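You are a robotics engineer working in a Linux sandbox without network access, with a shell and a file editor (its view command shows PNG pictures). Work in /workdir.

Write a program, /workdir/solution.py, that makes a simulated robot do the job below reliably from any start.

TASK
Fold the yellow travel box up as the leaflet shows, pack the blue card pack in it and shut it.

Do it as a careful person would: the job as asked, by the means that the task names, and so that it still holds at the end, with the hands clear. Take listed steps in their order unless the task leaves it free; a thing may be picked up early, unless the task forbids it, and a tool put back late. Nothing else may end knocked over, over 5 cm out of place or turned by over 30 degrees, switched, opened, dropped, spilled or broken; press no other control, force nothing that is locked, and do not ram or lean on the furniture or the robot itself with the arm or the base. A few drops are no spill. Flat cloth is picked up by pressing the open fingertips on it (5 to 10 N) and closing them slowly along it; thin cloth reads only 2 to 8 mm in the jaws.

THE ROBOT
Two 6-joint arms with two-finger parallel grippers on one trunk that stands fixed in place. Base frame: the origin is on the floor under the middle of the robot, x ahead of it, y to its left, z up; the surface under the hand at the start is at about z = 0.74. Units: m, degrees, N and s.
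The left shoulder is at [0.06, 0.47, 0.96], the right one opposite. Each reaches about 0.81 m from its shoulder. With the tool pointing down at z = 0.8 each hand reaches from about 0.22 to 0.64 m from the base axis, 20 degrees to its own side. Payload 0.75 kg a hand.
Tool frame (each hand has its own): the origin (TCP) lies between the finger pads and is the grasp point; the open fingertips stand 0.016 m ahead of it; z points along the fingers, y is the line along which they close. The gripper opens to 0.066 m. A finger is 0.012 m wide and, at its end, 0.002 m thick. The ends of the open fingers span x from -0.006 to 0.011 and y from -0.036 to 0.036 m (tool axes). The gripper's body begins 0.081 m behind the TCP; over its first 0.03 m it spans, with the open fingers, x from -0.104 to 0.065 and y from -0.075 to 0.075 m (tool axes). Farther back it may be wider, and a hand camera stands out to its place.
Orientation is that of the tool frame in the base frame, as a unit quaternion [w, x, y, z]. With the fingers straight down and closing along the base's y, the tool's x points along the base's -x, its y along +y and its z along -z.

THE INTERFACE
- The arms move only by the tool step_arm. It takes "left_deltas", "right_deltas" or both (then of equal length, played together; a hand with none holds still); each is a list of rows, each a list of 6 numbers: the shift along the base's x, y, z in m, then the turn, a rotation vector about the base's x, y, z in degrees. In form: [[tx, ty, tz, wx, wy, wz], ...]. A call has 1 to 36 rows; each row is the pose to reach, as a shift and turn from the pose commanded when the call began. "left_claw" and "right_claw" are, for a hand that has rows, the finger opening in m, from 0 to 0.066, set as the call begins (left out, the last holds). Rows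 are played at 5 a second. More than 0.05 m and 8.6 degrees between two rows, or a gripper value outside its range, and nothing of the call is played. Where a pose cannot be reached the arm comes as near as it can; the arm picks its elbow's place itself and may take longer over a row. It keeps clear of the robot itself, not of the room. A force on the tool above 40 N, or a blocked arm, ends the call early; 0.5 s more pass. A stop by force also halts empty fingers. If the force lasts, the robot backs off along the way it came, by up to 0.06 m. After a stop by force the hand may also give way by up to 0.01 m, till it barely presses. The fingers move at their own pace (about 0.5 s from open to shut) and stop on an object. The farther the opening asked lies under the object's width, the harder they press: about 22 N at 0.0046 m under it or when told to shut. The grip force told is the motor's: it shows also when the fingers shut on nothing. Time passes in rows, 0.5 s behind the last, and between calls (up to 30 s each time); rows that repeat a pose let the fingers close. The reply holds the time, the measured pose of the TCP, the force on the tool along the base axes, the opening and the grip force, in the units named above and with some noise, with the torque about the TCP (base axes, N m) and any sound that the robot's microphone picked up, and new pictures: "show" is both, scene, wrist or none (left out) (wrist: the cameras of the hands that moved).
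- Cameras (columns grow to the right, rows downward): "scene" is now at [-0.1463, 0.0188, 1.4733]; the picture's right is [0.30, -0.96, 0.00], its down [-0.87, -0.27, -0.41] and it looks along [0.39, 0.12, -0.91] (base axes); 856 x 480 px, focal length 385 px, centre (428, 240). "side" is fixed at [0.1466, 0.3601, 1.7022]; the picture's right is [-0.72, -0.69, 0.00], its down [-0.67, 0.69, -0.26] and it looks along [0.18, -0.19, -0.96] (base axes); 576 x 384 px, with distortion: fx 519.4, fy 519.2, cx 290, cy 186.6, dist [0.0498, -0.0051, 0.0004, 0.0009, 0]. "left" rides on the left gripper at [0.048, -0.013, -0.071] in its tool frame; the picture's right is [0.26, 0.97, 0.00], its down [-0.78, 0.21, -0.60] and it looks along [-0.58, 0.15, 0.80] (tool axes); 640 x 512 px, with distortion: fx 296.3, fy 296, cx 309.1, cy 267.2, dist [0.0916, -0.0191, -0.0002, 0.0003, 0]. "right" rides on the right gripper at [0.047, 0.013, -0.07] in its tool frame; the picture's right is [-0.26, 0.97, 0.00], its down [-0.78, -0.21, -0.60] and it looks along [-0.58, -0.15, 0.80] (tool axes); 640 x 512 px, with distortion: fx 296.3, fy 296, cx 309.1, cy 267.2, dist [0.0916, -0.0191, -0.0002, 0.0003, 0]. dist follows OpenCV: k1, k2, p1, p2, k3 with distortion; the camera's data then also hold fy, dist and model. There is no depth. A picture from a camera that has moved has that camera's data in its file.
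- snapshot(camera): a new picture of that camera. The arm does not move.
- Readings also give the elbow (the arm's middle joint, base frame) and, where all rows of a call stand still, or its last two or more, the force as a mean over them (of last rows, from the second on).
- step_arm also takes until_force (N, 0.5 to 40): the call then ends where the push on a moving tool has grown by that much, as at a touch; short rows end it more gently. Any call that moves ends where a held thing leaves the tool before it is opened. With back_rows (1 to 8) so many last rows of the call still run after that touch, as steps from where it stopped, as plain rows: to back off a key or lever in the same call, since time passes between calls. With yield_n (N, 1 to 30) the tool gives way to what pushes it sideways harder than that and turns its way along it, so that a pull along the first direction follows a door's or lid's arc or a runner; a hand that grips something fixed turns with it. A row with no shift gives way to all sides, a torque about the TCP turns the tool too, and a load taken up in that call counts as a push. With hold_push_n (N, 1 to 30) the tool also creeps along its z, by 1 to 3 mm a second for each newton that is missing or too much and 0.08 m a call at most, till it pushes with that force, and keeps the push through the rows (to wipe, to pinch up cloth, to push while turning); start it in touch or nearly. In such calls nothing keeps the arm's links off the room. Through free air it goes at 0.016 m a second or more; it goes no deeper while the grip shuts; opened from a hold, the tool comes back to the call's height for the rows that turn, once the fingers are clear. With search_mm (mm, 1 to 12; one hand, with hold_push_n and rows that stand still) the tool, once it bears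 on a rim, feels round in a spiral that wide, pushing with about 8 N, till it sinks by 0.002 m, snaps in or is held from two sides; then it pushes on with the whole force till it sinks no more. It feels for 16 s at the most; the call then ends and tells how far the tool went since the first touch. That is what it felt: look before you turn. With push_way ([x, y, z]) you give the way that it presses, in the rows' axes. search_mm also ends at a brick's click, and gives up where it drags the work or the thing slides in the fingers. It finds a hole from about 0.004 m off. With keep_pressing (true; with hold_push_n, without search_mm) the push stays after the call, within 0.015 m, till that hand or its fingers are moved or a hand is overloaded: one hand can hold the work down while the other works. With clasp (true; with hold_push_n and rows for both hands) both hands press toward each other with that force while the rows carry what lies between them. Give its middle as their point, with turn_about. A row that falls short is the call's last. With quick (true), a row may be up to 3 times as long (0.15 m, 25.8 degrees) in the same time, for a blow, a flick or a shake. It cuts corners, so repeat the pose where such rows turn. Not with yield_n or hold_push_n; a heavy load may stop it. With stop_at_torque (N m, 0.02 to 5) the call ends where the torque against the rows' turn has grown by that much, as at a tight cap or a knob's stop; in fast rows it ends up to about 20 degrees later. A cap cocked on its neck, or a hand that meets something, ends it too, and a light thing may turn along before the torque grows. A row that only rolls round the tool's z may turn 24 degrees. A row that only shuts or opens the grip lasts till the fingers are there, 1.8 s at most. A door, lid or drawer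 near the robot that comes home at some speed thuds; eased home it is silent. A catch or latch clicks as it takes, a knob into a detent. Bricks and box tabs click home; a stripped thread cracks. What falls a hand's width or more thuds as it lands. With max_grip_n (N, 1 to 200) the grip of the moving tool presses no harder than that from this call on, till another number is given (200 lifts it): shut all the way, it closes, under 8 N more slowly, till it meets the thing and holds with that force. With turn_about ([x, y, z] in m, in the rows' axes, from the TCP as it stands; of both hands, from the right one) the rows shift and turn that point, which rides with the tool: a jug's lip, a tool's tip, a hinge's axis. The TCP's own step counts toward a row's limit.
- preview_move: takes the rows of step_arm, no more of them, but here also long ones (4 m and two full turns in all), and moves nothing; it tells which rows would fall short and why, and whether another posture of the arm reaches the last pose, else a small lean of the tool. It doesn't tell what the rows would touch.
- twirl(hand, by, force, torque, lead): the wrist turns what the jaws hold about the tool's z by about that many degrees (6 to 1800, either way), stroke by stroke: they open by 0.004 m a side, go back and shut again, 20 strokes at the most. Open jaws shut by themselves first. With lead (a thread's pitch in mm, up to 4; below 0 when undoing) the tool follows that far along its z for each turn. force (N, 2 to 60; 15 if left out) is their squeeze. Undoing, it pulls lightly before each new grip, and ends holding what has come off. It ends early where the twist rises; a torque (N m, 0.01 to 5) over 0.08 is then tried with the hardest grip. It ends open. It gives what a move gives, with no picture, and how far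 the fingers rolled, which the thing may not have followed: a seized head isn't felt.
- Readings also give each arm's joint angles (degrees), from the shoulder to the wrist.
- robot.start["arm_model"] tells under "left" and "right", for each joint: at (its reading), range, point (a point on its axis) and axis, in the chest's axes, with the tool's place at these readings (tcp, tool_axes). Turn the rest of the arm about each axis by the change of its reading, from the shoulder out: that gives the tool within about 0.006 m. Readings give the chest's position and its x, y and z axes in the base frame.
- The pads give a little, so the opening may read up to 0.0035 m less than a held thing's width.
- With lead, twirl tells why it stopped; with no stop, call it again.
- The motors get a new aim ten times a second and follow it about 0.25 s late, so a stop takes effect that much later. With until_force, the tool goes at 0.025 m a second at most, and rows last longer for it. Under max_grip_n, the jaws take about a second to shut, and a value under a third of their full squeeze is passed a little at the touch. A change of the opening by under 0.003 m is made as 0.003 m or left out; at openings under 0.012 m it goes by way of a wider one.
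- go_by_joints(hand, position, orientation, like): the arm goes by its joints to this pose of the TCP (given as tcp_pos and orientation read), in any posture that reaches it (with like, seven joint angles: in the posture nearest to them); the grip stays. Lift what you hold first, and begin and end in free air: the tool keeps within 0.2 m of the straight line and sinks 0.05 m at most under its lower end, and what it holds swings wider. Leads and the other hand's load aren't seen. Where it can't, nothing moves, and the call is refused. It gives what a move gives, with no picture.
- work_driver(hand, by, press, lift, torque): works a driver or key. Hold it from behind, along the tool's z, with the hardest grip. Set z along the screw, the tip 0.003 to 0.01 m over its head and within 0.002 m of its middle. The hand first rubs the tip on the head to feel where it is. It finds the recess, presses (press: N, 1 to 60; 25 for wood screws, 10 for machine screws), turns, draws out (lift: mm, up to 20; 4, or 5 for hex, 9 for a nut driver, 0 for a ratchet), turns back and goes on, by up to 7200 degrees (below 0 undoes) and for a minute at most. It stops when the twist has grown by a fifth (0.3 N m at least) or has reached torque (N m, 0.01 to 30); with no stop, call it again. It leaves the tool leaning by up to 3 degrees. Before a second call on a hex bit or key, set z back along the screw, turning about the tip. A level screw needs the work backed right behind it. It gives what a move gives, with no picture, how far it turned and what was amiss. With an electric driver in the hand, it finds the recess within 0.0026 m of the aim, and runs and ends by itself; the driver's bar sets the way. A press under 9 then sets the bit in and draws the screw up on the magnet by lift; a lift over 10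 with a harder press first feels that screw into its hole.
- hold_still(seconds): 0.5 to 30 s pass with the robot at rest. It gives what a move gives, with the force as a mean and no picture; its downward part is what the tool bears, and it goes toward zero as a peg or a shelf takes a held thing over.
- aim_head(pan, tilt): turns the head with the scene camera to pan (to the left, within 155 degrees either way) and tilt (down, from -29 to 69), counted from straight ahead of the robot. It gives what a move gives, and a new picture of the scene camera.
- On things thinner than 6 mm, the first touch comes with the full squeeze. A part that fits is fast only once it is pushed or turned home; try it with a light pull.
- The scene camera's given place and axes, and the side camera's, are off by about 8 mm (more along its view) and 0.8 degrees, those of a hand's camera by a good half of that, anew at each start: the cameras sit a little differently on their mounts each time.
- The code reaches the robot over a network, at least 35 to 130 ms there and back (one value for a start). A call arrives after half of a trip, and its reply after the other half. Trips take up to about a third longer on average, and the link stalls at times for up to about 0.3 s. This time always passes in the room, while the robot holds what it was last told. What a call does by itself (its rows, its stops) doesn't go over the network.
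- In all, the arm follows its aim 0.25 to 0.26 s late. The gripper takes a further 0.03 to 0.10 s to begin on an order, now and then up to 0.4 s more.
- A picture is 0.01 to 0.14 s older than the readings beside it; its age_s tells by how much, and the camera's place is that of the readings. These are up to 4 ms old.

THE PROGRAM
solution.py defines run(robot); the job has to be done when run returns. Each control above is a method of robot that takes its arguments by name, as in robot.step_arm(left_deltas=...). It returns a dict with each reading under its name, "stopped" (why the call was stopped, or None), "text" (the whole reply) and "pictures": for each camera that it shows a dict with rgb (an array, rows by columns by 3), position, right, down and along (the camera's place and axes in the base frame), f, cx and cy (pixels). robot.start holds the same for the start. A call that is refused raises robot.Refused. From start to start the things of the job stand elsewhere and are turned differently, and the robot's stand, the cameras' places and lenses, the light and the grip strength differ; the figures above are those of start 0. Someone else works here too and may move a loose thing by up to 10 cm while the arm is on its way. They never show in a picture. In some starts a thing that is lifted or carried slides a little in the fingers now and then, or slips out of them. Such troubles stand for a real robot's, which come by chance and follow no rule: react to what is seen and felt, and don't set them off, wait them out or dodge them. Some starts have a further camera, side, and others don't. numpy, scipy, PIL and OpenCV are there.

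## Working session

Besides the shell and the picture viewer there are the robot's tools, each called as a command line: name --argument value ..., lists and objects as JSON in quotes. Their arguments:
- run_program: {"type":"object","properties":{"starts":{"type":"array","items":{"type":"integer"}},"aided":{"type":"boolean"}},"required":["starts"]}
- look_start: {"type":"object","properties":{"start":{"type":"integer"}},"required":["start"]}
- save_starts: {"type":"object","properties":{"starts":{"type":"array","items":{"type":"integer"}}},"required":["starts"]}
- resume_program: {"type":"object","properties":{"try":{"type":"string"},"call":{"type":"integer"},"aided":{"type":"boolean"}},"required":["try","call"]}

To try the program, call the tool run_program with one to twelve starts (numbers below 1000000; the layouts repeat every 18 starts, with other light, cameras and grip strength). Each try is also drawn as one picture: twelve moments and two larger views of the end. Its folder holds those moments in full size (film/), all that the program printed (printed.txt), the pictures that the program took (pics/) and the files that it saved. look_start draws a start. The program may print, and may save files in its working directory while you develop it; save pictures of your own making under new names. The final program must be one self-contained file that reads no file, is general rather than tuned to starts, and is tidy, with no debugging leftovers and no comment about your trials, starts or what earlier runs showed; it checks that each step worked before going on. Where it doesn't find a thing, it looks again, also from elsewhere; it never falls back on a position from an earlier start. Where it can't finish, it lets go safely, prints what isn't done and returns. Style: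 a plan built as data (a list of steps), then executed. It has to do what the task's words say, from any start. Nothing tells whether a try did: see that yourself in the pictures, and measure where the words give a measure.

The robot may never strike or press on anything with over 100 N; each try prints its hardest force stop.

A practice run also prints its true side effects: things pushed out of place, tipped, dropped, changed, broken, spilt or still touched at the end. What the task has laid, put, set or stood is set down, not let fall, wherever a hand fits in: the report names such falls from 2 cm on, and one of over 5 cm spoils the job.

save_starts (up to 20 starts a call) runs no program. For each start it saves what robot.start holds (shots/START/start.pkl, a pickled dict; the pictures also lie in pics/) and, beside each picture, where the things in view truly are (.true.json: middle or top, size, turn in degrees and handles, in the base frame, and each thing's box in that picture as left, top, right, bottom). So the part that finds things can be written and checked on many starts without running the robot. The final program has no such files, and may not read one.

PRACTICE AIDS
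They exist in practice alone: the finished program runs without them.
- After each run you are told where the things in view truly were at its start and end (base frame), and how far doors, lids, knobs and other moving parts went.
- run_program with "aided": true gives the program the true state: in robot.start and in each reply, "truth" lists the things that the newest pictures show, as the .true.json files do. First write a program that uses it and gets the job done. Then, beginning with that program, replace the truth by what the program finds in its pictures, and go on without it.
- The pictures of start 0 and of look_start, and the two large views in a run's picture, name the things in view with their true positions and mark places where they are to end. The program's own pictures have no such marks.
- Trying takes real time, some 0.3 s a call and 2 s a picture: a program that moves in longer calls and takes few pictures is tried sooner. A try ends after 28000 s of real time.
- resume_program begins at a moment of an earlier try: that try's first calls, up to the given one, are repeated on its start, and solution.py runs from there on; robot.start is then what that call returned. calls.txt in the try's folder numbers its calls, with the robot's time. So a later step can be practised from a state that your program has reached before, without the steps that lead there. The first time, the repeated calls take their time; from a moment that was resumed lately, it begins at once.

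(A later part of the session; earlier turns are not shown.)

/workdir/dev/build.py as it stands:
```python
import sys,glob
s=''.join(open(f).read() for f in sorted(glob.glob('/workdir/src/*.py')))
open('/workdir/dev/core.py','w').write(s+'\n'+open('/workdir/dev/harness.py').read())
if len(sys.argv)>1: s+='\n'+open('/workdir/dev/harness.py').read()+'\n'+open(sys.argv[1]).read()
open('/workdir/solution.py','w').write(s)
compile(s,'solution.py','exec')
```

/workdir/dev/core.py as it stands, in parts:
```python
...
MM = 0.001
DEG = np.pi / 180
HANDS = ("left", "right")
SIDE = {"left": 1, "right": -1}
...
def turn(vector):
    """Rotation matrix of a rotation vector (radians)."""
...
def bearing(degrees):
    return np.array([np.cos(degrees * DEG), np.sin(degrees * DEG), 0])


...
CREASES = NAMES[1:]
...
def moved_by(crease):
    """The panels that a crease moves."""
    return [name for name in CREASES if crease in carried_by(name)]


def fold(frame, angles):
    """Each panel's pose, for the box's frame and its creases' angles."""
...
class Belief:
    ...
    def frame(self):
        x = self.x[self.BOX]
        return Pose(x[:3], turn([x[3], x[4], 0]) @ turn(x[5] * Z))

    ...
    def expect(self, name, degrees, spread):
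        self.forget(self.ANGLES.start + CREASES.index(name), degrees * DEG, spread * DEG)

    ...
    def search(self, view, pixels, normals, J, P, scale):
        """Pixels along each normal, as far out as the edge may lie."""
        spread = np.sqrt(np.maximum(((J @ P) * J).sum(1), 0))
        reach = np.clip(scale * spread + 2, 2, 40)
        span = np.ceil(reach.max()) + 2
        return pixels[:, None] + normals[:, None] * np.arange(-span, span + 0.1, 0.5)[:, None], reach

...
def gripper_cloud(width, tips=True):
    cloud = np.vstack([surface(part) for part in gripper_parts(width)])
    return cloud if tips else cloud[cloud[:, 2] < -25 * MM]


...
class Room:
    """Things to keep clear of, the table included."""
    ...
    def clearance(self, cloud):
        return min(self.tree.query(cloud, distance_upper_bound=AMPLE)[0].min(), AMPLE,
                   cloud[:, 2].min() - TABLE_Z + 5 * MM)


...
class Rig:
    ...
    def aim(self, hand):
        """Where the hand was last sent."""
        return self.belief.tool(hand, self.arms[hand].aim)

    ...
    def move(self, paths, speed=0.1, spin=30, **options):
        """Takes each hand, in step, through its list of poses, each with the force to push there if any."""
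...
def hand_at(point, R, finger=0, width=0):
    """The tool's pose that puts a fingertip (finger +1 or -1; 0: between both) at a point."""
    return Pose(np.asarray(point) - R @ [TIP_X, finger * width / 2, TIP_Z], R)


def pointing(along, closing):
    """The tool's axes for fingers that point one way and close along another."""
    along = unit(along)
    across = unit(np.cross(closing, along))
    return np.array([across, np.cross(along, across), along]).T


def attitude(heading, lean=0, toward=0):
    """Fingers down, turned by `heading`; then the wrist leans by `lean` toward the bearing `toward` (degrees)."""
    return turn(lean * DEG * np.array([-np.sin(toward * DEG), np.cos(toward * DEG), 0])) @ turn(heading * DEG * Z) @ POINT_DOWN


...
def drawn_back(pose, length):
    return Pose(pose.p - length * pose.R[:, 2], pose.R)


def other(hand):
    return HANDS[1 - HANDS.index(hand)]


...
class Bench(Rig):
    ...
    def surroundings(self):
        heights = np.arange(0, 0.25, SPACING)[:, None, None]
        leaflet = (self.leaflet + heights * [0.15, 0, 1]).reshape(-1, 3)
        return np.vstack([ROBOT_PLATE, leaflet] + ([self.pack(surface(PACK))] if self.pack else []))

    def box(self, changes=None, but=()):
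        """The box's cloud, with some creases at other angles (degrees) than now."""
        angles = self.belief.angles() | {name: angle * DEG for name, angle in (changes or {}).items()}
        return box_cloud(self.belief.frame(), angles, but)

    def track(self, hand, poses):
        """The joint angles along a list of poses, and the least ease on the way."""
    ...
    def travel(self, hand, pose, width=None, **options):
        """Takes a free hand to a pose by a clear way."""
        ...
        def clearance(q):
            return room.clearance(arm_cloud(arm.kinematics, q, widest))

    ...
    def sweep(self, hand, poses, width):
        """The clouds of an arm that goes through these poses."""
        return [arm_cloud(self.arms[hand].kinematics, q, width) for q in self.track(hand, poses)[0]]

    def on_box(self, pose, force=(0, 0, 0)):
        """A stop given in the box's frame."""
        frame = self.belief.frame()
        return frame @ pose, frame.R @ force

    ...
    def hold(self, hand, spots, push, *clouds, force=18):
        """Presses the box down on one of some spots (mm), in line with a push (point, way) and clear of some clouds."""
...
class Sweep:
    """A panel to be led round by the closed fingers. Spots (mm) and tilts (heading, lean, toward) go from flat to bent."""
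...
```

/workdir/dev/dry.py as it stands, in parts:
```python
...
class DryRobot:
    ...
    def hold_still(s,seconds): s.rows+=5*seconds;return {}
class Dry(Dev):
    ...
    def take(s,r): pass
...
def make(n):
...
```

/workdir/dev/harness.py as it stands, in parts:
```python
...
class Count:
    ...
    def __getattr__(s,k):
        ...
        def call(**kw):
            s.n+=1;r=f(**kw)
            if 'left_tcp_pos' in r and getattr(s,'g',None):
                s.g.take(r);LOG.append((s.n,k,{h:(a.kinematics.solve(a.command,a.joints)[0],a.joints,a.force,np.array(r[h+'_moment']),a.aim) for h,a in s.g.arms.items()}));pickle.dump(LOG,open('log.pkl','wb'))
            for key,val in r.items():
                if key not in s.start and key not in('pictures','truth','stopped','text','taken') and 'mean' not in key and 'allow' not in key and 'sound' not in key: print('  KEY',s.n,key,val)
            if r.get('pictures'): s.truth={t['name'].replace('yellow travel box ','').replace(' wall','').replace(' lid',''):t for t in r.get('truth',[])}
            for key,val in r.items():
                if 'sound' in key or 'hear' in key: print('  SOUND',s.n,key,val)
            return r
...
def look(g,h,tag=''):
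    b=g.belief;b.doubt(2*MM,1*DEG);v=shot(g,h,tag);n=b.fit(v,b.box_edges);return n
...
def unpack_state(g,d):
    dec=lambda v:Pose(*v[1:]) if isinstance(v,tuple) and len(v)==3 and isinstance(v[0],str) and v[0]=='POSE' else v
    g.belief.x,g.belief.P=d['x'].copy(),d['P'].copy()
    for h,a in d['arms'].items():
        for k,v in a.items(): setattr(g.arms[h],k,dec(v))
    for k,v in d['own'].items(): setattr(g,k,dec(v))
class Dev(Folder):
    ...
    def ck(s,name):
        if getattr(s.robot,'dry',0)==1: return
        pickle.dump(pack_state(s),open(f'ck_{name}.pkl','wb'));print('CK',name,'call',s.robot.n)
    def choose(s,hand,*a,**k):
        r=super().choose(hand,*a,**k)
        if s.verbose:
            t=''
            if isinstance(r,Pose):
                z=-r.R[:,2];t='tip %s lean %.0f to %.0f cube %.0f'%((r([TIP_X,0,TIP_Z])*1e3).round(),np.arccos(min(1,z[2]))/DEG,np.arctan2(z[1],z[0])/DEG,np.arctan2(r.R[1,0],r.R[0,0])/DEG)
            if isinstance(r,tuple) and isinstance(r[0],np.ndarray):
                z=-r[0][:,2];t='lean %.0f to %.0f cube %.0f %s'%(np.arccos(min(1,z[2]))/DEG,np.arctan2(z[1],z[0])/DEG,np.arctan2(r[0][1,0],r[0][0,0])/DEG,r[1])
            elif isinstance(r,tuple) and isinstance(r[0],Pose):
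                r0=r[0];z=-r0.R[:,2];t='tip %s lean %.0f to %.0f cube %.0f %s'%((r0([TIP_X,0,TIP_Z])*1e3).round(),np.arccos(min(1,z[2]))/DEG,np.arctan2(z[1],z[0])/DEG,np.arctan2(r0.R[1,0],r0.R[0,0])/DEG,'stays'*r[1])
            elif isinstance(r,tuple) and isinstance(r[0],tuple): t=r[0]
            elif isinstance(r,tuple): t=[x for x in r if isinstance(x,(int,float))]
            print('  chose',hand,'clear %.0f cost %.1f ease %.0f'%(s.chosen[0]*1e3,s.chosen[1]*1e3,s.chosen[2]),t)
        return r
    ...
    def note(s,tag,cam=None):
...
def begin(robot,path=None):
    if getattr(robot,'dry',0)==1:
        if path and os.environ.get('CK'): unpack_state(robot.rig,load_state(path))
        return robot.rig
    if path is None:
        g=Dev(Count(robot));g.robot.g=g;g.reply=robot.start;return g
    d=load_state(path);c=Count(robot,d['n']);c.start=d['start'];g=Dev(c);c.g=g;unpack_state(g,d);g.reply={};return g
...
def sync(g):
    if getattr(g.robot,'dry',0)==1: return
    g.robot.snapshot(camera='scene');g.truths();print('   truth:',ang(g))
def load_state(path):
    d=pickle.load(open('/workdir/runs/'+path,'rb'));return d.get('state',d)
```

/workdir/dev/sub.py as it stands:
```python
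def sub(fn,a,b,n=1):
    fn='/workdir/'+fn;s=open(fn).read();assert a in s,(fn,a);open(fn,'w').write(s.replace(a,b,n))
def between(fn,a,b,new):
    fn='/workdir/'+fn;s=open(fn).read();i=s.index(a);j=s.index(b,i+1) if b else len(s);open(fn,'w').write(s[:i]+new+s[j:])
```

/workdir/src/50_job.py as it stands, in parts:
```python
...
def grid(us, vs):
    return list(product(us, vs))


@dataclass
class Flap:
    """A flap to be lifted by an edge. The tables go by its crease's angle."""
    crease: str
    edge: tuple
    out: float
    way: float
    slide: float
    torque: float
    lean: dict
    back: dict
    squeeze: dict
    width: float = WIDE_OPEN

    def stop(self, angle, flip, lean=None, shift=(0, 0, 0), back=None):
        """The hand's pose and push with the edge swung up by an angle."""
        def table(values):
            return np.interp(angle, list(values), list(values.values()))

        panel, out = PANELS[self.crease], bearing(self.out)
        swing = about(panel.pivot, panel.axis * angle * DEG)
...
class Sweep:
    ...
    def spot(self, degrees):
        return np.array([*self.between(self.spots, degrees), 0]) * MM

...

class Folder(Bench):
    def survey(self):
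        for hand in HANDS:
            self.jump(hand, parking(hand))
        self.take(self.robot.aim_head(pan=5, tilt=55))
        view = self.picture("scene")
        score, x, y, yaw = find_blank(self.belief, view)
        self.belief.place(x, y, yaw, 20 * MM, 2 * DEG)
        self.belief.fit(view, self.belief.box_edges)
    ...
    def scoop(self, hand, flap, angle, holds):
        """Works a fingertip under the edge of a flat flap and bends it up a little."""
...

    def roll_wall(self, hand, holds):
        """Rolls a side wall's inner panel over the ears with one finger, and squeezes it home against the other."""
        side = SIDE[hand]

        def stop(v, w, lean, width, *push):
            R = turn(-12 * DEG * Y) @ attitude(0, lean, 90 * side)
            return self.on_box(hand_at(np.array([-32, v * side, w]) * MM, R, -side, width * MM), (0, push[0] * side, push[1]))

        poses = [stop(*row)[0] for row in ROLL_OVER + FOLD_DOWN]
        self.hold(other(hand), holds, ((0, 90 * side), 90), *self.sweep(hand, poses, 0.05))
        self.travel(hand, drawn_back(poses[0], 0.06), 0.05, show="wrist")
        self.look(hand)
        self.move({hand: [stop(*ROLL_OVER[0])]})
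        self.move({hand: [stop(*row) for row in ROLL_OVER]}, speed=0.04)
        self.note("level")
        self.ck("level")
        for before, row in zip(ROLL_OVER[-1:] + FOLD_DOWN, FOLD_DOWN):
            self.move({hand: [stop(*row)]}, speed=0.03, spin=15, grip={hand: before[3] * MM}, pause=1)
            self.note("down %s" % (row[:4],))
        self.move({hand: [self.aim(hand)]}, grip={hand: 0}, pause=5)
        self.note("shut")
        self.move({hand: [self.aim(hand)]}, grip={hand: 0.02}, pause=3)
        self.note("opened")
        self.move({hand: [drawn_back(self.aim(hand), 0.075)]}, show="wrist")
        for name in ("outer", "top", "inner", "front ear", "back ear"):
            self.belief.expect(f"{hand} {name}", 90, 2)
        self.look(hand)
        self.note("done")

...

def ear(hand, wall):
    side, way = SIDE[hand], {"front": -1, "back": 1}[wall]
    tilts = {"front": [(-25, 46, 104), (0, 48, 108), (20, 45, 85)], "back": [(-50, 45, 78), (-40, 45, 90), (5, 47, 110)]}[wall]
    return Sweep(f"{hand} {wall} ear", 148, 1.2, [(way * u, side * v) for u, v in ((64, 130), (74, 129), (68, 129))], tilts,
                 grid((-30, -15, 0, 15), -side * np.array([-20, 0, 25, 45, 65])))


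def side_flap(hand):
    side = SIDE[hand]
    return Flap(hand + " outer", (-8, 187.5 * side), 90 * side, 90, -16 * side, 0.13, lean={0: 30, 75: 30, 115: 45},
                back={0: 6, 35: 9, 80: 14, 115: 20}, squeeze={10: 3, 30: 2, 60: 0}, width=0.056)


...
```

resume_program --try "043_start10" --call 224 --aided true

```text
start 10: the program ran to its end; ended at 601 s after 19 calls; force stops 0; side effects: travel box right side is still touched; travel box right inner is still touched; picture: runs/044_start10/film.png
truly, at the start (base frame, m): yellow travel box middle [0.398, 0.168, 0.741], turned -76.0 degrees; blue card pack middle [0.419, -0.208, 0.752], turned -86.0 degrees; yellow travel box inside top [0.402, 0.169, 0.742], turned -76.0 degrees; yellow travel box left outer wall middle [0.37, 0.279, 0.741], turned to -0.0 degrees (shut 90.0, open 0.0); yellow travel box left front ear middle [0.295, 0.258, 0.741], turned to -0.0 degrees (shut 90.0, open 0.0); yellow travel box left wall top middle [0.364, 0.304, 0.741], turned to 0.0 degrees (shut 90.0, open 0.0); yellow travel box left inner wall middle [0.357, 0.329, 0.741], turned to 0.0 degrees (shut 90.0, open 0.0); yellow travel box front wall middle [0.322, 0.149, 0.741], turned to 0.0 degrees (shut 90.0, open 0.0); yellow travel box left back ear middle [0.446, 0.297, 0.741], turned to 0.0 degrees (shut 90.0, open 0.0); yellow travel box back wall middle [0.475, 0.188, 0.741], turned to -0.0 degrees (shut 90.0, open 0.0); yellow travel box right front ear middle [0.351, 0.04, 0.741], turned to -0.0 degrees (shut 90.0, open 0.0); yellow travel box left lid wing middle [0.529, 0.305, 0.741], turned to 0.0 degrees (shut 90.0, open 0.0); yellow travel box right inner wall middle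 [0.439, 0.008, 0.741], turned to 0.0 degrees (shut 90.0, open 0.0); yellow travel box right wall top middle [0.433, 0.033, 0.741], turned to 0.0 degrees (shut 90.0, open 0.0); yellow travel box right outer wall middle [0.427, 0.058, 0.741], turned to 0.0 degrees (shut 90.0, open 0.0); yellow travel box lid middle [0.551, 0.208, 0.741], turned to -0.0 degrees (shut 90.0, open 0.0)
truly, at the end (base frame, m): yellow travel box middle [0.434, 0.035, 0.745], turned -97.0 degrees; blue card pack middle [0.36, -0.25, 0.752], turned -86.0 degrees; yellow travel box inside top [0.438, 0.034, 0.746], turned -97.0 degrees; yellow travel box right front ear middle [0.391, -0.049, 0.773], turned to 89.3 degrees (shut 90.0, open 0.0); yellow travel box right inner wall middle [0.426, -0.047, 0.772], turned to 99.1 degrees (shut 90.0, open 0.0); yellow travel box left front ear middle [0.412, 0.126, 0.772], turned to 91.0 degrees (shut 90.0, open 0.0); yellow travel box right outer wall middle [0.425, -0.056, 0.769], turned to 88.9 degrees (shut 90.0, open 0.0); yellow travel box right wall top middle [0.427, -0.054, 0.794], turned to 68.4 degrees (shut 90.0, open 0.0); yellow travel box front wall middle [0.377, 0.042, 0.772], turned to 83.6 degrees (shut 90.0, open 0.0); yellow travel box right back ear middle [0.459, -0.057, 0.768], turned to 89.4 degrees (shut 90.0, open 0.0); yellow travel box left back ear middle [0.48, 0.12, 0.767], turned to 85.2 degrees (shut 90.0, open 0.0); yellow travel box left outer wall middle [0.447, 0.148, 0.745], turned to 0.9 degrees (shut 90.0, open 0.0); yellow travel box left wall top middle [0.451, 0.174, 0.745], turned to 0.6 degrees (shut 90.0, open 0.0); yellow travel box back wall middle [0.493, 0.028, 0.765], turned to 83.9 degrees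 (shut 90.0, open 0.0); yellow travel box left lid wing middle [0.509, 0.126, 0.845], turned to 18.5 degrees (shut 90.0, open 0.0); yellow travel box lid middle [0.503, 0.027, 0.842], turned to 4.7 degrees (shut 90.0, open 0.0)
truly, parts that move: yellow travel box left outer wall turns from 90 (shut) to 0 (open) degrees: -0 at the start, -0 to 0.9 on the way, 0.9 at the end; yellow travel box left front ear turns from 90 (shut) to 0 (open) degrees: -0 at the start, -0 to 91.4 on the way, 91 at the end; yellow travel box left wall top turns from 90 (shut) to 0 (open) degrees: 0 at the start, 0 to 0.6 on the way, 0.6 at the end; yellow travel box left inner wall turns from 90 (shut) to 0 (open) degrees: 0 at the start, 0 to 0.1 on the way, 0.1 at the end; yellow travel box front wall turns from 90 (shut) to 0 (open) degrees: 0 at the start, 0 to 87.6 on the way, 83.6 at the end; yellow travel box left back ear turns from 90 (shut) to 0 (open) degrees: 0 at the start, 0 to 85.6 on the way, 85.2 at the end; yellow travel box back wall turns from 90 (shut) to 0 (open) degrees: -0 at the start, -0 to 91.4 on the way, 83.9 at the end; yellow travel box right front ear turns from 90 (shut) to 0 (open) degrees: -0 at the start, -0 to 90.3 on the way, 89.3 at the end
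e=89 ri=92 ro=89 rt=79 rw=8 | bel 425 47 -5 seen 111 0.84
[1] 8: tip [-39.8 -88.   20.7] f [ 2.  5. -3.] w 8 box [0.426, 0.039, 0.741] -6 t0 back=84 front=87 lbe=86 lfe=91 rbe=90 rfe=90 ri=105 ro=90 rt=72 rw=8 | bel 425 47 -5 seen 111 0.84
t: 583.0
left_tcp_pos: [0.413, 0.0796, 0.7616]
left_orientation: [-0.026, -0.661, 0.735, -0.149]
left_contact_force: [-0.6, 2.1, 22.1]
left_mean force: [-0.86, 1.95, 21.88]
left_moment: [0.02, 0.03, -0.03]
left_grip_width: 0.0
left_gripper_force: 25.5
left_joint angles: [46.6, 40.7, 0.0, 90.2, 6.5, 32.2, 125.6]
left_elbow: [0.2258, 0.295, 1.149]
right_tcp_pos: [0.3866, -0.0528, 0.7786]
right_orientation: [0.101, 0.055, 0.993, -0.031]
right_contact_force: [2.8, 4.6, -2.6]
right_mean force: [1.94, 4.36, -1.68]
right_moment: [0.01, -0.01, -0.01]
right_grip_width: 0.0085
right_gripper_force: 1.1
right_joint angles: [56.3, 46.4, 0.0, 73.5, -13.8, 58.0, 69.8]
right_elbow: [0.203, -0.2549, 1.1239]
right joints allow a turn about the tool's z of: [100.0, -240.0]
chest position: [-0.0002, 0.0001, 0.9601]
chest axes: [[1.0, 0.0, 0.0003], [0.0, 1.0, 0.0], [-0.0003, 0.0, 1.0]]
head pan, tilt: [4.9, 
[2] free: tip [-37.8 -89.7  21.2] f [3. 4. 0.] w 8 box [0.428, 0.036, 0.741] -6 t0 back=84 front=87 lbe=86 lfe=91 lw=18 lid=4 rbe=89 rfe=90 ri=104 ro=89 rt=72 | bel 425 47 -5 seen 111 0.84
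[3] shut 8: tip [-37.5 -90.4  21.1] f [1. 2. 0.] w 6 box [0.429, 0.036, 0.741] -7 t0 back=84 front=87 lbe=85 lfe=91 lw=18 lid=4 rbe=90 rfe=90 ri=106 ro=90 rt=74 | bel 425 47 -5 seen 111 0.84
[4] push 8: tip [-37.2 -90.3  17.9] f [-1. -1. 10.] w 6 box [0.429, 0.036, 0.741] -7 t0 back=84 front=87 lbe=85 lfe=91 lw=18 lid=4 rbe=90 rfe=90 ri=104 ro=90 rt=77 | bel 425 47 -5 seen 111 0.84
[5] push 16: tip [-38.3 -91.4  11.4] f [ 1.  4. 10.] w 6 box [0.429, 0.035, 0.742] -7 t1 back=84 front=87 lbe=85 lfe=91 lw=18 lid=4 rbe=90 rfe=90 ri=102 ro=90 rt=79 | bel 425 47 -5 seen 111 0.84
[6] push 24: tip [-41.1 -95.4   2. ] f [ 4.  5. 13.] w 6 box [0.427, 0.031, 0.741] -7 t0 back=84 front=84 lbe=85 lfe=91 lw=18 lid=4 rbe=90 rfe=90 ri=99 ro=90 rt=82 | bel 425 47 -5 seen 111 0.84
[7] shut 33: tip [-34.3 -89.4  17. ] f [ 1.  1. -1.] w 5 box [0.434, 0.036, 0.756] -7 t2 back=84 front=84 lbe=85 lfe=91 lo=0 lw=18 rbe=90 rfe=89 ri=101 ro=90 rt=80 | bel 425 47 -5 seen 111 0.84
[8] open: tip [-32.8 -86.9  19.8] f [ 1.  4. -2.] w 15 box [0.434, 0.035, 0.745] -7 t4 back=84 front=84 lbe=85 lfe=91 lo=1 lt=1 lw=18 lid=5 rbe=89 rfe=89 ri=99 ro=89 rt=68 | bel 425 47 -5 seen 111 0.84
```

```bash
cd /workdir; ls runs/044_start10/views; ls *.png dev/*.png /tmp/*.png 2>/dev/null | head -30; python3 - <<'E'
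import json
d=json.load(open('shots/10/pics/000_scene.true.json'));d=d if isinstance(d,list) else d['things']
for t in d:
    if 'right inner' in t['name'] or t['name']=='yellow travel box' or 'inside' in t['name'] or 'leaf' in t['name'] or 'top' in t['name']: print(t)
print([t['name'] for t in d])
E
```

```text
226_right.pkl
228_right.pkl
230_right.pkl
232_right.pkl
234_right.pkl
236_right.pkl
238_right.pkl
240_right.pkl
243_right.pkl
/tmp/a.png
{'name': 'yellow travel box', 'centre': [0.398, 0.168, 0.741], 'size': [0.181, 0.112, 0.002], 'yaw': -76.0, 'tilt': 0, 'foot_top_z': [0.74, 0.742], 'box': [291, 222, 359, 274]}
{'name': 'yellow travel box inside', 'top': [0.402, 0.169, 0.742], 'size': [0.142, 0.086], 'yaw': -76.0}
{'name': 'yellow travel box left wall top', 'centre': [0.364, 0.304, 0.741], 'moves': 'turns', 'axis': [0.97, 0.25, 0.0], 'pivot': [0.364, 0.302, 0.741], 'now': 0.0, 'shut_open': [90.0, 0.0], 'box': [274, 252, 284, 281]}
{'name': 'yellow travel box right inner wall', 'centre': [0.439, 0.008, 0.741], 'handles': [[0.443, -0.007, 0.741]], 'moves': 'turns', 'axis': [-0.97, -0.25, 0.0], 'pivot': [0.434, 0.03, 0.741], 'now': 0.0, 'shut_open': [90.0, 0.0], 'box': [362, 211, 388, 240]}
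{'name': 'yellow travel box right wall top', 'centre': [0.433, 0.033, 0.741], 'moves': 'turns', 'axis': [-0.97, -0.25, 0.0], 'pivot': [0.433, 0.035, 0.741], 'now': 0.0, 'shut_open': [90.0, 0.0], 'box': [360, 216, 374, 241]}
['yellow travel box', 'blue card pack', 'yellow travel box inside', 'yellow travel box left outer wall', 'yellow travel box left front ear', 'yellow travel box left wall top', 'yellow travel box left inner wall', 'yellow travel box front wall', 'yellow travel box left back ear', 'yellow travel box back wall', 'yellow travel box right front ear', 'yellow travel box left lid wing', 'yellow travel box right inner wall', 'yellow travel box right wall top', 'yellow travel box right outer wall', 'yellow travel box lid']
```

```bash
cd /workdir; cat > dev/f6.py <<'E'
def run(robot):
    g=begin(robot,'044_start10/views/234_right.pkl');h='right';side=-1;g.active=h
    def stop(v,w,lean,width,*push):
        R=turn(-12*DEG*Y)@attitude(0,lean,90*side)
        return g.on_box(hand_at(np.array([-34,v*side,w])*MM,R,-side,width*MM),(0,push[0]*side,push[1]))
    sync(g)
    for n in ('outer','top','inner'): g.belief.expect('right '+n,90,2)
    sw=Sweep('back',95,1.2,[(150,70)]*2,[(170,60,95)]*2,[],1,.9);L='left'
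    st=lambda a,p=0:sw.stop(g.belief,a,1,(0,0,0),p)
    g.travel(L,drawn_back(st(72)[0],.06),0)
    g.move({L:[st(72)]});g.move({L:[st(84,1),st(95,1.5)]},speed=.03);g.note('back in')
    for w in (14,10):
        g.move({h:[stop(86,w,0,7,0,-10)]},speed=.02,pause=2);g.note('push %d'%w)
    g.move({h:[g.aim(h)]},grip={h:0},pause=8,max_grip_n=200);g.note('shut %.0f'%g.reply['right_gripper_force'])
    for f in (20,28):
        g.move({h:[stop(86,10,0,7,0,-f)]},speed=.02,pause=2);g.note('push %d'%f)
    g.move({h:[stop(86,10,0,7,0,-8)]},speed=.02)
    g.move({h:[g.aim(h)]},grip={h:.015},pause=3);g.note('open')
E
python3 dev/build.py dev/f6.py;CK=1 python3 dev/dry.py dev/f6.py 10; ls runs/*/pics | head -3; ls *.png shots/*.png 2>/dev/null
```

```text
== layout 10
runs/002_start12/pics:
000_left.json
000_left.pngTraceback (most recent call last):
  File "/workdir/dev/dry.py", line 54, in <module>
    try: ns['run'](r)
         ~~~~~~~~~^^^
  File "<string>", line 14, in run
KeyError: 'right_gripper_force'
```

resume_program --try "044_start10" --call 234 --aided true

```text
start 10: the program ran to its end; ended at 614 s after 18 calls; force stops 0; side effects: travel box right side is still touched; travel box flap is still touched; travel box left dust is still touched; picture: runs/045_start10/film.png
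truly, at the start (base frame, m): yellow travel box middle [0.398, 0.168, 0.741], turned -76.0 degrees; blue card pack middle [0.419, -0.208, 0.752], turned -86.0 degrees; yellow travel box inside top [0.402, 0.169, 0.742], turned -76.0 degrees; yellow travel box left outer wall middle [0.37, 0.279, 0.741], turned to -0.0 degrees (shut 90.0, open 0.0); yellow travel box left front ear middle [0.295, 0.258, 0.741], turned to -0.0 degrees (shut 90.0, open 0.0); yellow travel box left wall top middle [0.364, 0.304, 0.741], turned to 0.0 degrees (shut 90.0, open 0.0); yellow travel box left inner wall middle [0.357, 0.329, 0.741], turned to 0.0 degrees (shut 90.0, open 0.0); yellow travel box front wall middle [0.322, 0.149, 0.741], turned to 0.0 degrees (shut 90.0, open 0.0); yellow travel box left back ear middle [0.446, 0.297, 0.741], turned to 0.0 degrees (shut 90.0, open 0.0); yellow travel box back wall middle [0.475, 0.188, 0.741], turned to -0.0 degrees (shut 90.0, open 0.0); yellow travel box right front ear middle [0.351, 0.04, 0.741], turned to -0.0 degrees (shut 90.0, open 0.0); yellow travel box left lid wing middle [0.529, 0.305, 0.741], turned to 0.0 degrees (shut 90.0, open 0.0); yellow travel box right inner wall middle [0.439, 0.008, 0.741], turned to 0.0 degrees (shut 90.0, open 0.0); yellow travel box right wall top middle [0.433, 0.033, 0.741], turned to 0.0 degrees (shut 90.0, open 0.0); yellow travel box right outer wall middle [0.427, 0.058, 0.741], turned to 0.0 degrees (shut 90.0, open 0.0); yellow travel box lid middle [0.551, 0.208, 0.741], turned to -0.0 degrees (shut 90.0, open 0.0)
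truly, at the end (base frame, m): yellow travel box middle [0.419, 0.04, 0.743], turned -91.0 degrees; blue card pack middle [0.36, -0.25, 0.752], turned -86.0 degrees; yellow travel box inside top [0.423, 0.04, 0.744], turned -91.0 degrees; yellow travel box right front ear middle [0.384, -0.048, 0.764], turned to 89.5 degrees (shut 90.0, open 0.0); yellow travel box left lid wing middle [0.468, 0.134, 0.85], turned to 27.7 degrees (shut 90.0, open 0.0); yellow travel box right inner wall middle [0.416, -0.046, 0.766], turned to 93.7 degrees (shut 90.0, open 0.0); yellow travel box right outer wall middle [0.416, -0.051, 0.765], turned to 89.4 degrees (shut 90.0, open 0.0); yellow travel box right wall top middle [0.416, -0.05, 0.788], turned to 85.4 degrees (shut 90.0, open 0.0); yellow travel box lid middle [0.474, 0.036, 0.845], turned to 4.3 degrees (shut 90.0, open 0.0); yellow travel box left back ear middle [0.453, 0.129, 0.768], turned to 85.4 degrees (shut 90.0, open 0.0); yellow travel box front wall middle [0.362, 0.041, 0.767], turned to 87.3 degrees (shut 90.0, open 0.0); yellow travel box back wall middle [0.475, 0.038, 0.767], turned to 88.3 degrees (shut 90.0, open 0.0); yellow travel box tuck flap middle [0.471, 0.034, 0.92], turned to -1.6 degrees (shut 90.0, open 0.0); yellow travel box right lid wing middle [0.469, -0.063, 0.845], turned to 8.1 degrees (shut 90.0, open 0.0); yellow travel box left outer wall middle [0.422, 0.155, 0.746], turned to 0.2 degrees (shut 90.0, open 0.0); yellow travel box left front ear middle [0.388, 0.128, 0.769], turned to 91.2 degrees (shut 90.0, open 0.0)
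truly, parts that move: yellow travel box left outer wall turns from 90 (shut) to 0 (open) degrees: -0 at the start, -0 to 0.3 on the way, 0.2 at the end; yellow travel box left front ear turns from 90 (shut) to 0 (open) degrees: -0 at the start, -0 to 91.4 on the way, 91.2 at the end; yellow travel box left wall top turns from 90 (shut) to 0 (open) degrees: 0 at the start, 0 to 0.1 on the way, 0.1 at the end; yellow travel box left inner wall turns from 90 (shut) to 0 (open) degrees: 0 at the start, 0 to 0.1 on the way, 0.1 at the end; yellow travel box front wall turns from 90 (shut) to 0 (open) degrees: 0 at the start, 0 to 87.5 on the way, 87.3 at the end; yellow travel box left back ear turns from 90 (shut) to 0 (open) degrees: 0 at the start, 0 to 85.5 on the way, 85.4 at the end; yellow travel box back wall turns from 90 (shut) to 0 (open) degrees: -0 at the start, -0 to 89 on the way, 88.3 at the end; yellow travel box right front ear turns from 90 (shut) to 0 (open) degrees: -0 at the start, -0 to 90 on the way, 89.5 at the end
   truth: box [0.429, 0.036, 0.741] -7 t0 back=84 front=87 lbe=85 lfe=91 lw=18 lid=4 rfe=90 ri=104 ro=90 rt=77 rw=8
[0] back in: tip [-37.4 -90.5  16.4] f [-1. -2.  8.] w 6 box [0.423, 0.039, 0.743] -3 t2 back=88 front=87 lbe=85 lfe=91 lw=33 lid=4 rfe=90 ri=99 ro=90 rt=81 rw=8 tf=-2 | bel 425 47 -5 seen 111 0.84
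[1] push 14: tip [-37.6 -90.4  15.3] f [ 0. -1. 13.] w 6 box [0.423, 0.039, 0.743] -3 t2 back=88 front=87 lbe=85 lfe=91 lw=33 lid=4 rfe=90 ri=99 ro=90 rt=82 rw=8 tf=-2 | bel 425 47 -5 seen 111 0.84
[2] push 10: tip [-37.9 -90.9  12.6] f [-1. -1. 12.] w 6 box [0.423, 0.039, 0.743] -3 t2 back=88 front=87 lbe=85 lfe=91 lw=33 lid=4 rfe=90 ri=97 ro=90 rt=83 rw=8 tf=-2 | bel 425 47 -5 seen 111 0.84
[3] shut 33: tip [-41.3 -87.9  13.2] f [-2. -2. -0.] w 5 box [0.423, 0.041, 0.744] -4 t1 back=89 front=87 lbe=85 lfe=91 lw=35 lid=4 rfe=90 ri=98 ro=90 rt=83 rw=8 tf=-2 | bel 425 47 -5 seen 111 0.84
[4] push 20: tip [-41.3 -87.8  12.4] f [ 0.  1. 23.] w 5 box [0.422, 0.041, 0.743] -5 t1 back=89 front=87 lbe=85 lfe=91 lw=35 lid=4 rfe=90 ri=98 ro=90 rt=83 rw=8 tf=-2 | bel 425 47 -5 seen 111 0.84
[5] push 28: tip [-41.3 -88.1  12.4] f [-0. -1. 30.] w 5 box [0.422, 0.041, 0.743] -4 t1 back=89 front=87 lbe=85 lfe=91 lw=35 lid=3 rfe=90 ri=95 ro=90 rt=86 rw=8 tf=-2 | bel 425 47 -5 seen 111 0.84
[6] open: tip [-40.4 -87.1  11.7] f [-0.  0. -1.] w 16 box [0.419, 0.04, 0.743] -1 t1 back=88 front=87 lbe=85 lfe=91 lw=28 lid=4 rfe=90 ri=94 ro=89 rt=85 rw=8 tf=-2 | bel 425 47 -5 seen 111 0.84
```

```bash
cd /workdir; python3 - <<'E'
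import sys;sys.path.insert(0,'dev')
from sub import *
sub('dev/harness.py',"""            for key,val in r.items():
                if 'sound' in key or 'hear' in key: print('  SOUND',s.n,key,val)
""","""            for line in r.get('text','').splitlines():
                if re.search('sound|hear|click|thud|micro|crack',line): print('  SOUND',s.n,line[:150])
""")
E
ls runs/045_start10/views; cat > dev/f6.py <<'E'
def run(robot):
    g=begin(robot,'045_start10/views/248_right.pkl');h='right';side=-1;g.active=h
    def stop(v,w,lean,width,*push):
        R=turn(-12*DEG*Y)@attitude(0,lean,90*side)
        return g.on_box(hand_at(np.array([-34,v*side,w])*MM,R,-side,width*MM),(0,push[0]*side,push[1]))
    g.move({h:[stop(86,10,0,7,0,-28)]},speed=.02,pause=2);g.note('push 28');print(g.reply['text'][850:])
    g.move({h:[stop(86,10,0,7,0,-34)]},speed=.02,pause=2);g.note('push 34')
    g.move({h:[stop(86,10,0,7,0,-8)]},speed=.02)
    g.move({h:[g.aim(h)]},grip={h:.03},pause=3);g.note('open')
    g.move({'left':[drawn_back(g.aim('left'),.08)]});g.note('left off')
    g.move({h:[drawn_back(g.aim(h),.07)]});g.note('off');g.robot.hold_still(seconds=20);g.note('later');sync(g);g.ck('right_done')
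E
python3 dev/build.py dev/f6.py
```

```text
239_right.pkl
241_right.pkl
243_right.pkl
245_right.pkl
247_right.pkl
249_right.pkl
252_right.pkl
```

```bash
cd /workdir; sed -i 's/248_right/247_right/' dev/f6.py; python3 dev/build.py dev/f6.py
```

```text
(no output)
```

resume_program --try "045_start10" --call 247 --aided true

```text
start 10: the program ran to its end; ended at 640 s after 14 calls; force stops 0; side effects: none; picture: runs/046_start10/film.png
truly, at the start (base frame, m): yellow travel box middle [0.398, 0.168, 0.741], turned -76.0 degrees; blue card pack middle [0.419, -0.208, 0.752], turned -86.0 degrees; yellow travel box inside top [0.402, 0.169, 0.742], turned -76.0 degrees; yellow travel box left outer wall middle [0.37, 0.279, 0.741], turned to -0.0 degrees (shut 90.0, open 0.0); yellow travel box left front ear middle [0.295, 0.258, 0.741], turned to -0.0 degrees (shut 90.0, open 0.0); yellow travel box left wall top middle [0.364, 0.304, 0.741], turned to 0.0 degrees (shut 90.0, open 0.0); yellow travel box left inner wall middle [0.357, 0.329, 0.741], turned to 0.0 degrees (shut 90.0, open 0.0); yellow travel box front wall middle [0.322, 0.149, 0.741], turned to 0.0 degrees (shut 90.0, open 0.0); yellow travel box left back ear middle [0.446, 0.297, 0.741], turned to 0.0 degrees (shut 90.0, open 0.0); yellow travel box back wall middle [0.475, 0.188, 0.741], turned to -0.0 degrees (shut 90.0, open 0.0); yellow travel box right front ear middle [0.351, 0.04, 0.741], turned to -0.0 degrees (shut 90.0, open 0.0); yellow travel box left lid wing middle [0.529, 0.305, 0.741], turned to 0.0 degrees (shut 90.0, open 0.0); yellow travel box right inner wall middle [0.439, 0.008, 0.741], turned to 0.0 degrees (shut 90.0, open 0.0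); yellow travel box right wall top middle [0.433, 0.033, 0.741], turned to 0.0 degrees (shut 90.0, open 0.0); yellow travel box right outer wall middle [0.427, 0.058, 0.741], turned to 0.0 degrees (shut 90.0, open 0.0); yellow travel box lid middle [0.551, 0.208, 0.741], turned to -0.0 degrees (shut 90.0, open 0.0)
truly, at the end (base frame, m): yellow travel box middle [0.418, 0.034, 0.741], turned -89.0 degrees; blue card pack middle [0.36, -0.25, 0.752], turned -86.0 degrees; yellow travel box inside top [0.422, 0.034, 0.742], turned -89.0 degrees; yellow travel box left lid wing middle [0.464, 0.133, 0.845], turned to 20.6 degrees (shut 90.0, open 0.0); yellow travel box right wall top middle [0.419, -0.055, 0.788], turned to 86.9 degrees (shut 90.0, open 0.0); yellow travel box right front ear middle [0.386, -0.055, 0.764], turned to 89.5 degrees (shut 90.0, open 0.0); yellow travel box right inner wall middle [0.419, -0.052, 0.765], turned to 92.2 degrees (shut 90.0, open 0.0); yellow travel box right outer wall middle [0.419, -0.057, 0.765], turned to 89.4 degrees (shut 90.0, open 0.0); yellow travel box right lid wing middle [0.47, -0.065, 0.845], turned to 8.1 degrees (shut 90.0, open 0.0); yellow travel box front wall middle [0.361, 0.034, 0.764], turned to 87.4 degrees (shut 90.0, open 0.0); yellow travel box lid middle [0.472, 0.035, 0.843], turned to 4.1 degrees (shut 90.0, open 0.0); yellow travel box left back ear middle [0.449, 0.125, 0.763], turned to 85.4 degrees (shut 90.0, open 0.0); yellow travel box tuck flap middle [0.468, 0.035, 0.918], turned to -1.5 degrees (shut 90.0, open 0.0); yellow travel box back wall middle [0.474, 0.035, 0.765], turned to 89.0 degrees (shut 90.0, open 0.0); yellow travel box left wall top middle [0.416, 0.175, 0.741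], turned to 0.1 degrees (shut 90.0, open 0.0); yellow travel box left inner wall middle [0.416, 0.2, 0.741], turned to 0.1 degrees (shut 90.0, open 0.0)
truly, parts that move: yellow travel box left outer wall turns from 90 (shut) to 0 (open) degrees: -0 at the start, -0 to 0.2 on the way, 0 at the end; yellow travel box left front ear turns from 90 (shut) to 0 (open) degrees: -0 at the start, -0 to 91.3 on the way, 91.2 at the end; yellow travel box left wall top turns from 90 (shut) to 0 (open) degrees: 0 at the start, 0 to 0.1 on the way, 0.1 at the end; yellow travel box left inner wall turns from 90 (shut) to 0 (open) degrees: 0 at the start, 0 to 0.1 on the way, 0.1 at the end; yellow travel box front wall turns from 90 (shut) to 0 (open) degrees: 0 at the start, 0 to 87.4 on the way, 87.4 at the end; yellow travel box left back ear turns from 90 (shut) to 0 (open) degrees: 0 at the start, 0 to 85.4 on the way, 85.4 at the end; yellow travel box back wall turns from 90 (shut) to 0 (open) degrees: -0 at the start, -0 to 89 on the way, 89 at the end; yellow travel box right front ear turns from 90 (shut) to 0 (open) degrees: -0 at the start, -0 to 90 on the way, 89.5 at the end
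[0] push 28: tip [-41.3 -88.   12.3] f [ 1. -0. 30.] w 5 box [0.422, 0.041, 0.743] -4 t1 back=89 front=87 lbe=85 lfe=91 lw=35 lid=3 rfe=90 ri=95 ro=90 rt=86 rw=8 tf=-2 | bel 425 47 -5 seen 111 0.84
, -0.0001], [-0.0003, 0.0001, 1.0]]
head pan, tilt: [4.9, 54.9]
  KEY 250 heard click, click
  SOUND 250 heard: click, click
[1] push 34: tip [-41.3 -88.2  12.2] f [-1. -2. 34.] w 5 box [0.422, 0.041, 0.743] -4 t1 back=89 front=87 lbe=85 lfe=91 lw=35 lid=3 rfe=90 ri=93 ro=90 rt=88 rw=8 tf=-2 | bel 425 47 -5 seen 111 0.84
[2] open: tip [-40.7 -87.2  12.1] f [ 0. -2. -1.] w 30 box [0.418, 0.033, 0.741] 0 t0 back=89 front=87 lbe=85 lfe=91 lw=21 lid=4 rfe=90 ri=92 ro=89 rt=87 rw=8 tf=-2 | bel 425 47 -5 seen 111 0.84
[3] left off: tip [-40.4 -87.1  12.5] f [ 0. -1. -1.] w 30 box [0.418, 0.034, 0.741] 1 t0 back=89 front=87 lbe=85 lw=21 lid=4 rfe=90 ri=92 ro=89 rt=87 rw=8 tf=-2 | bel 425 47 -5 seen 111 0.84
[4] off: tip [-53.5 -90.6  78.3] f [ 1.  2. -1.] w 30 box [0.418, 0.034, 0.741] 1 t0 back=89 front=87 lbe=85 lw=21 lid=4 rfe=90 ri=92 ro=89 rt=87 rw=8 tf=-2 | bel 425 47 -5 seen 111 0.84
[5] later: tip [-54.8 -89.5  81.5] f [ 2.  2. -1.] w 30 box [0.418, 0.034, 0.741] 1 t0 back=89 front=87 lbe=85 lw=21 lid=4 rfe=90 ri=92 ro=89 rt=87 rw=8 tf=-2 | bel 425 47 -5 seen 111 0.84
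   truth: box [0.418, 0.034, 0.741] 1 t0 back=89 front=87 lbe=85 lw=21 lid=4 rfe=90 ri=92 ro=89 rt=87 rw=8 tf=-2
CK right_done call 261
```

```bash
cd /workdir; python3 - <<'E'
import sys;sys.path.insert(0,'dev')
from sub import *
sub('src/50_job.py',"class Folder(Bench):",'''@dataclass
class Twist:
    """A panel to be pinched at a spot (mm) and led through some sets of angles, the last of which it is to rest at."""
    panel: str
    spot: tuple
    slants: tuple
    path: list
    push: tuple
    holds: list
    dwell: float = 15

    def stops(self, belief, grip, first, last, push=0):
        """The hand's poses from one set of angles to another."""
        angles = [belief.angles() | {name: angle * DEG for name, angle in each.items()} for each in (first, last)]
        count = 2 + int(max(abs(angles[1][name] - angles[0][name]) for name in CREASES) / (12 * DEG))
        return [(fold(belief.frame(), {name: np.interp(share, (0, 1), [each[name] for each in angles]) for name in CREASES})[self.panel] @ grip,
                 push * belief.frame().R @ self.push) for share in np.linspace(0, 1, count)]


class Folder(Bench):''')
sub('src/50_job.py',"    def roll_wall(self",'''    def twist(self, hand, twist):
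        """Pinches a panel from its side, bends it by the wrist, holds it there and lets it go."""
        side, ways = SIDE[hand], []
        bent, rest = twist.path[-2:]
        for (k, slant), flip in product(enumerate(twist.slants), (1, -1)):
            grip = hand_at(np.array([twist.spot[0], twist.spot[1] * side, 0]) * MM, pointing(bearing(-side * (90 + slant)), flip * Z))
            poses = [pose for a, b in zip([{}] + twist.path, twist.path[:-1]) for pose, _ in twist.stops(self.belief, grip, a, b)]
            ways.append((k * MM, [drawn_back(poses[0], 0.07)] + poses, (grip, poses)))
        grip, poses = self.choose(hand, ways, 0.04, Room(self.surroundings(), self.box(but=moved_by("lid"))))
        self.hold(other(hand), twist.holds, None, *self.sweep(hand, poses, 0.04), *[self.box(each) for each in twist.path])
        self.travel(hand, drawn_back(poses[0], 0.075), 0.05, show="wrist")
        self.look(hand)
        self.move({hand: twist.stops(self.belief, grip, {}, {})[:1]}, speed=0.06)
        self.move({hand: [self.aim(hand)]}, grip={hand: 0}, pause=4)
        self.note("pinched")
        self.move({hand: [stop for a, b in zip([{}] + twist.path, twist.path[:-1]) for stop in twist.stops(self.belief, grip, a, b, 1)]}, speed=0.05)
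        self.take(self.robot.hold_still(seconds=twist.dwell))
        self.note("bent")
        self.move({hand: twist.stops(self.belief, grip, bent, rest, 0.5)}, speed=0.05)
        self.note("back")
        self.move({hand: [self.aim(hand)]}, grip={hand: 0.04}, pause=3)
        for name, angle in rest.items():
            self.belief.expect(name, angle, 6)
        self.move({hand: [drawn_back(self.aim(hand), 0.075)]}, show="wrist")
        self.look(hand)
        self.note("rest")

    def roll_wall(self''')
sub('src/50_job.py',"def ear(hand",'''LID_BACK = Twist("lid", (122, 64), (35, 25, 45), [{"back": 92, "lid": 0}, {"back": 92, "lid": -55}, {"back": 90, "lid": -30}], (-4, 0, 0),
                 grid((-35, -20, -5), (20, 0, -25, -45)))


def ear(hand''')
sub('dev/harness.py',"            elif isinstance(r,tuple) and isinstance(r[0],Pose):","            elif isinstance(r,tuple) and isinstance(r[0],Pose) and isinstance(r[1],list): t='along %s x %s'%(r[0].R[:,2],r[0].R[:,0])\n            elif isinstance(r,tuple) and isinstance(r[0],Pose):")
E
cat > dev/f5.py <<'E'
def run(robot):
    g=begin(robot,'042_start10/ck_nudged.pkl');sync(g)
    g.twist('left',LID_BACK);sync(g);g.ck('lid_back')
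    h='right';s=-1;holds=grid((-20,-10,0,15),-s*np.array([0,20,40,60]))
    g.scoop(h,side_flap(h),85,holds);sync(g);g.ck('right_up')
E
python3 dev/build.py dev/f5.py; CK=1 python3 dev/dry.py dev/f5.py 10
```

```text
== layout 10
   FAILED the left hand has no room to work ['run', 'twist', 'choose', 'choose']
   calls 0 robot time 0 cpu 0
```

```bash
cd /workdir; cat > /tmp/a.py <<'E'
import sys;sys.path.insert(0,'/workdir/dev')
from dry import *
r=make(10);g=r.rig;unpack_state(g,load_state('042_start10/ck_nudged.pkl'))
tw=LID_BACK;hand='left';side=1
room=Room(g.surroundings(), g.box(but=moved_by("lid")))
for slant in (15,25,35,45,55,65):
  for flip in (1,-1):
    grip = hand_at(np.array([tw.spot[0], tw.spot[1] * side, 0]) * MM, pointing(bearing(-side * (90 + slant)), flip * Z))
    poses = [pose for a, b in zip([{}] + tw.path, tw.path[:-1]) for pose, _ in tw.stops(g.belief, grip, a, b)]
    route,ease=g.track(hand,poses)
    print(slant,flip,np.array([room.clearance(p(gripper_cloud(.04,False))) for p in poses])*1e3,'ease %.0f'%(ease/DEG),(route[0]/DEG).round(),(route[-1]/DEG).round())
E
python3 /tmp/a.py
```

```text
15 1 [ -9.39  -7.33  -7.33  -9.56 -11.2  -10.51  -7.53  -2.35] ease 2 [20. 54. 86. 91. 70. 33.] [ 19.  68.  60.  82.  86. 106.]
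15 -1 [24.78 25.   25.   25.   23.97 21.17 17.29  4.65] ease 1 [  20.   53.   86.   91.   69. -146.] [ 19.  69.  57.  82.  86. -72.]
25 1 [13.49 15.79 15.79 13.28 10.53  9.31  9.66  8.22] ease -57 [22. 49. 88. 85. 60. 39.] [ 19.  70.  46.  73.  91. 116.]
25 -1 [25.  25.  25.  25.  25.  25.  25.  13.9] ease -57 [  22.   48.   89.   84.   60. -140.] [ 20.  70.  43.  73.  91. -62.]
35 1 [25.  25.  25.  25.  25.  25.  25.  17.7] ease -57 [24. 44. 89. 75. 52. 48.] [ 21.  70.  30.  65.  99. 126.]
35 -1 [25.   25.   25.   25.   25.   25.   25.   19.62] ease -57 [  25.   44.   89.   75.   52. -131.] [ 21.  70.  32.  65.  98. -55.]
45 1 [25.   25.   25.   25.   25.   25.   25.   14.73] ease -57 [27. 41. 89. 63. 46. 61.] [ 22.  70.   2.  67. 117. 151.]
45 -1 [25.   25.   25.   25.   25.   25.   25.   11.59] ease -57 [  28.   41.   88.   62.   46. -118.] [ 23.  70.   7.  61. 110. -43.]
55 1 [25.   25.   25.   25.   25.   25.   25.    9.26] ease -57 [30. 39. 87. 46. 42. 78.] [ 24.  70.  10.  52. 115. 133.]
55 -1 [25.   25.   25.   25.   25.   25.   25.   10.45] ease -57 [  31.   39.   86.   46.   42. -101.] [ 25.  64.  24.  49. 111. -53.]
65 1 [25.   25.   25.   25.   25.   25.   25.   11.77] ease -57 [34. 39. 83. 28. 43. 96.] [ 26.  70.   7.  43. 123. 131.]
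65 -1 [25.   25.   25.   25.   25.   25.   25.   10.77] ease -57 [ 35.  39.  82.  28.  43. -83.] [ 27.  70.   4.  44. 124. -48.]
```

```bash
cd /workdir; cat > /tmp/a.py <<'E'
import sys;sys.path.insert(0,'/workdir/dev')
from dry import *
r=make(10);g=r.rig;unpack_state(g,load_state('042_start10/ck_nudged.pkl'))
tw=LID_BACK
for place in ((.42,.043,-.15),(.40,.03,0),(.37,.03,0)):
 g.belief.place(*place,.001,.01);room=Room(g.surroundings(), g.box(but=moved_by("lid")))
 for hand in HANDS:
  side=SIDE[hand]
  for slant,flip in ((15,-1),(25,-1),(35,-1),(15,1),(25,1),(35,1)):
    grip = hand_at(np.array([tw.spot[0], tw.spot[1] * side, 0]) * MM, pointing(bearing(-side * (90 + slant)), flip * Z))
    out=[]
    for lid in (-35,-45,-55):
        poses = [pose for pose, _ in tw.stops(g.belief, grip, {}, {'back':92,'lid':lid})]
        route,ease=g.track(hand,poses);out.append('%3.0f/%3.0f'%(min(room.clearance(p(gripper_cloud(.04,False))) for p in poses)*1e3,ease/DEG))
    print(place,hand,slant,flip,out)
E
python3 /tmp/a.py
```

```text
(0.42, 0.043, -0.15) left 15 -1 [' 21/  7', ' 16/  4', '  5/  0']
(0.42, 0.043, -0.15) left 25 -1 [' 25/  7', ' 25/  2', ' 14/-57']
(0.42, 0.043, -0.15) left 35 -1 [' 25/  5', ' 25/-57', ' 19/-57']
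(0.42, 0.043, -0.15) left 15 1 ['-11/  7', '-11/  4', '-11/  1']
(0.42, 0.043, -0.15) left 25 1 ['  9/  7', '  9/  2', '  8/-57']
(0.42, 0.043, -0.15) left 35 1 [' 25/  6', ' 25/-57', ' 18/-57']
(0.42, 0.043, -0.15) right 15 -1 ['-11/ 14', '-11/ 12', '-11/ 10']
(0.42, 0.043, -0.15) right 25 -1 ['  9/ 16', '  9/ 12', '  8/  9']
(0.42, 0.043, -0.15) right 35 -1 [' 25/ 15', ' 25/ 11', ' 18/  6']
(0.42, 0.043, -0.15) right 15 1 [' 21/ 15', ' 16/ 12', '  5/ 10']
(0.42, 0.043, -0.15) right 25 1 [' 25/ 16', ' 25/ 12', ' 14/  8']
(0.42, 0.043, -0.15) right 35 1 [' 25/ 15', ' 25/ 10', ' 23/  5']
(0.4, 0.03, 0) left 15 -1 [' 21/ 15', ' 16/ 13', '  5/ 10']
(0.4, 0.03, 0) left 25 -1 [' 25/ 17', ' 25/ 13', ' 14/  9']
(0.4, 0.03, 0) left 35 -1 [' 25/ 17', ' 25/ 11', ' 23/  6']
(0.4, 0.03, 0) left 15 1 ['-11/ 15', '-11/ 13', '-11/ 10']
(0.4, 0.03, 0) left 25 1 ['  9/ 17', '  9/ 13', '  8/  9']
(0.4, 0.03, 0) left 35 1 [' 25/ 17', ' 25/ 12', ' 18/  6']
(0.4, 0.03, 0) right 15 -1 ['-11/ 12', '-11/ 10', '-11/  7']
(0.4, 0.03, 0) right 25 -1 ['  9/ 13', '  9/  9', '  8/  5']
(0.4, 0.03, 0) right 35 -1 [' 25/ 12', ' 25/  7', ' 18/  1']
(0.4, 0.03, 0) right 15 1 [' 21/ 12', ' 16/ 10', '  5/  7']
(0.4, 0.03, 0) right 25 1 [' 25/ 13', ' 25/  9', ' 14/  4']
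(0.4, 0.03, 0) right 35 1 [' 25/ 12', ' 25/  6', ' 23/-57']
(0.37, 0.03, 0) left 15 -1 [' 21/ 13', ' 16/ 13', '  5/ 13']
(0.37, 0.03, 0) left 25 -1 [' 25/ 20', ' 25/ 17', ' 14/ 13']
(0.37, 0.03, 0) left 35 -1 [' 25/ 21', ' 25/ 16', ' 23/ 11']
(0.37, 0.03, 0) left 15 1 ['-11/ 18', '-11/ 16', '-11/ 14']
(0.37, 0.03, 0) left 25 1 ['  9/ 20', '  9/ 17', '  8/ 13']
(0.37, 0.03, 0) left 35 1 [' 25/ 21', ' 25/ 16', ' 18/ 11']
(0.37, 0.03, 0) right 15 -1 ['-11/ 15', '-11/ 13', '-11/ 11']
(0.37, 0.03, 0) right 25 -1 ['  6/ 17', '  6/ 13', '  6/ 10']
(0.37, 0.03, 0) right 35 -1 [' 25/ 17', ' 25/ 12', ' 18/  7']
(0.37, 0.03, 0) right 15 1 [' 21/ 16', ' 16/ 13', '  5/ 11']
(0.37, 0.03, 0) right 25 1 [' 25/ 17', ' 25/ 13', ' 14/  9']
(0.37, 0.03, 0) right 35 1 [' 25/ 17', ' 25/ 12', ' 23/  6']
```

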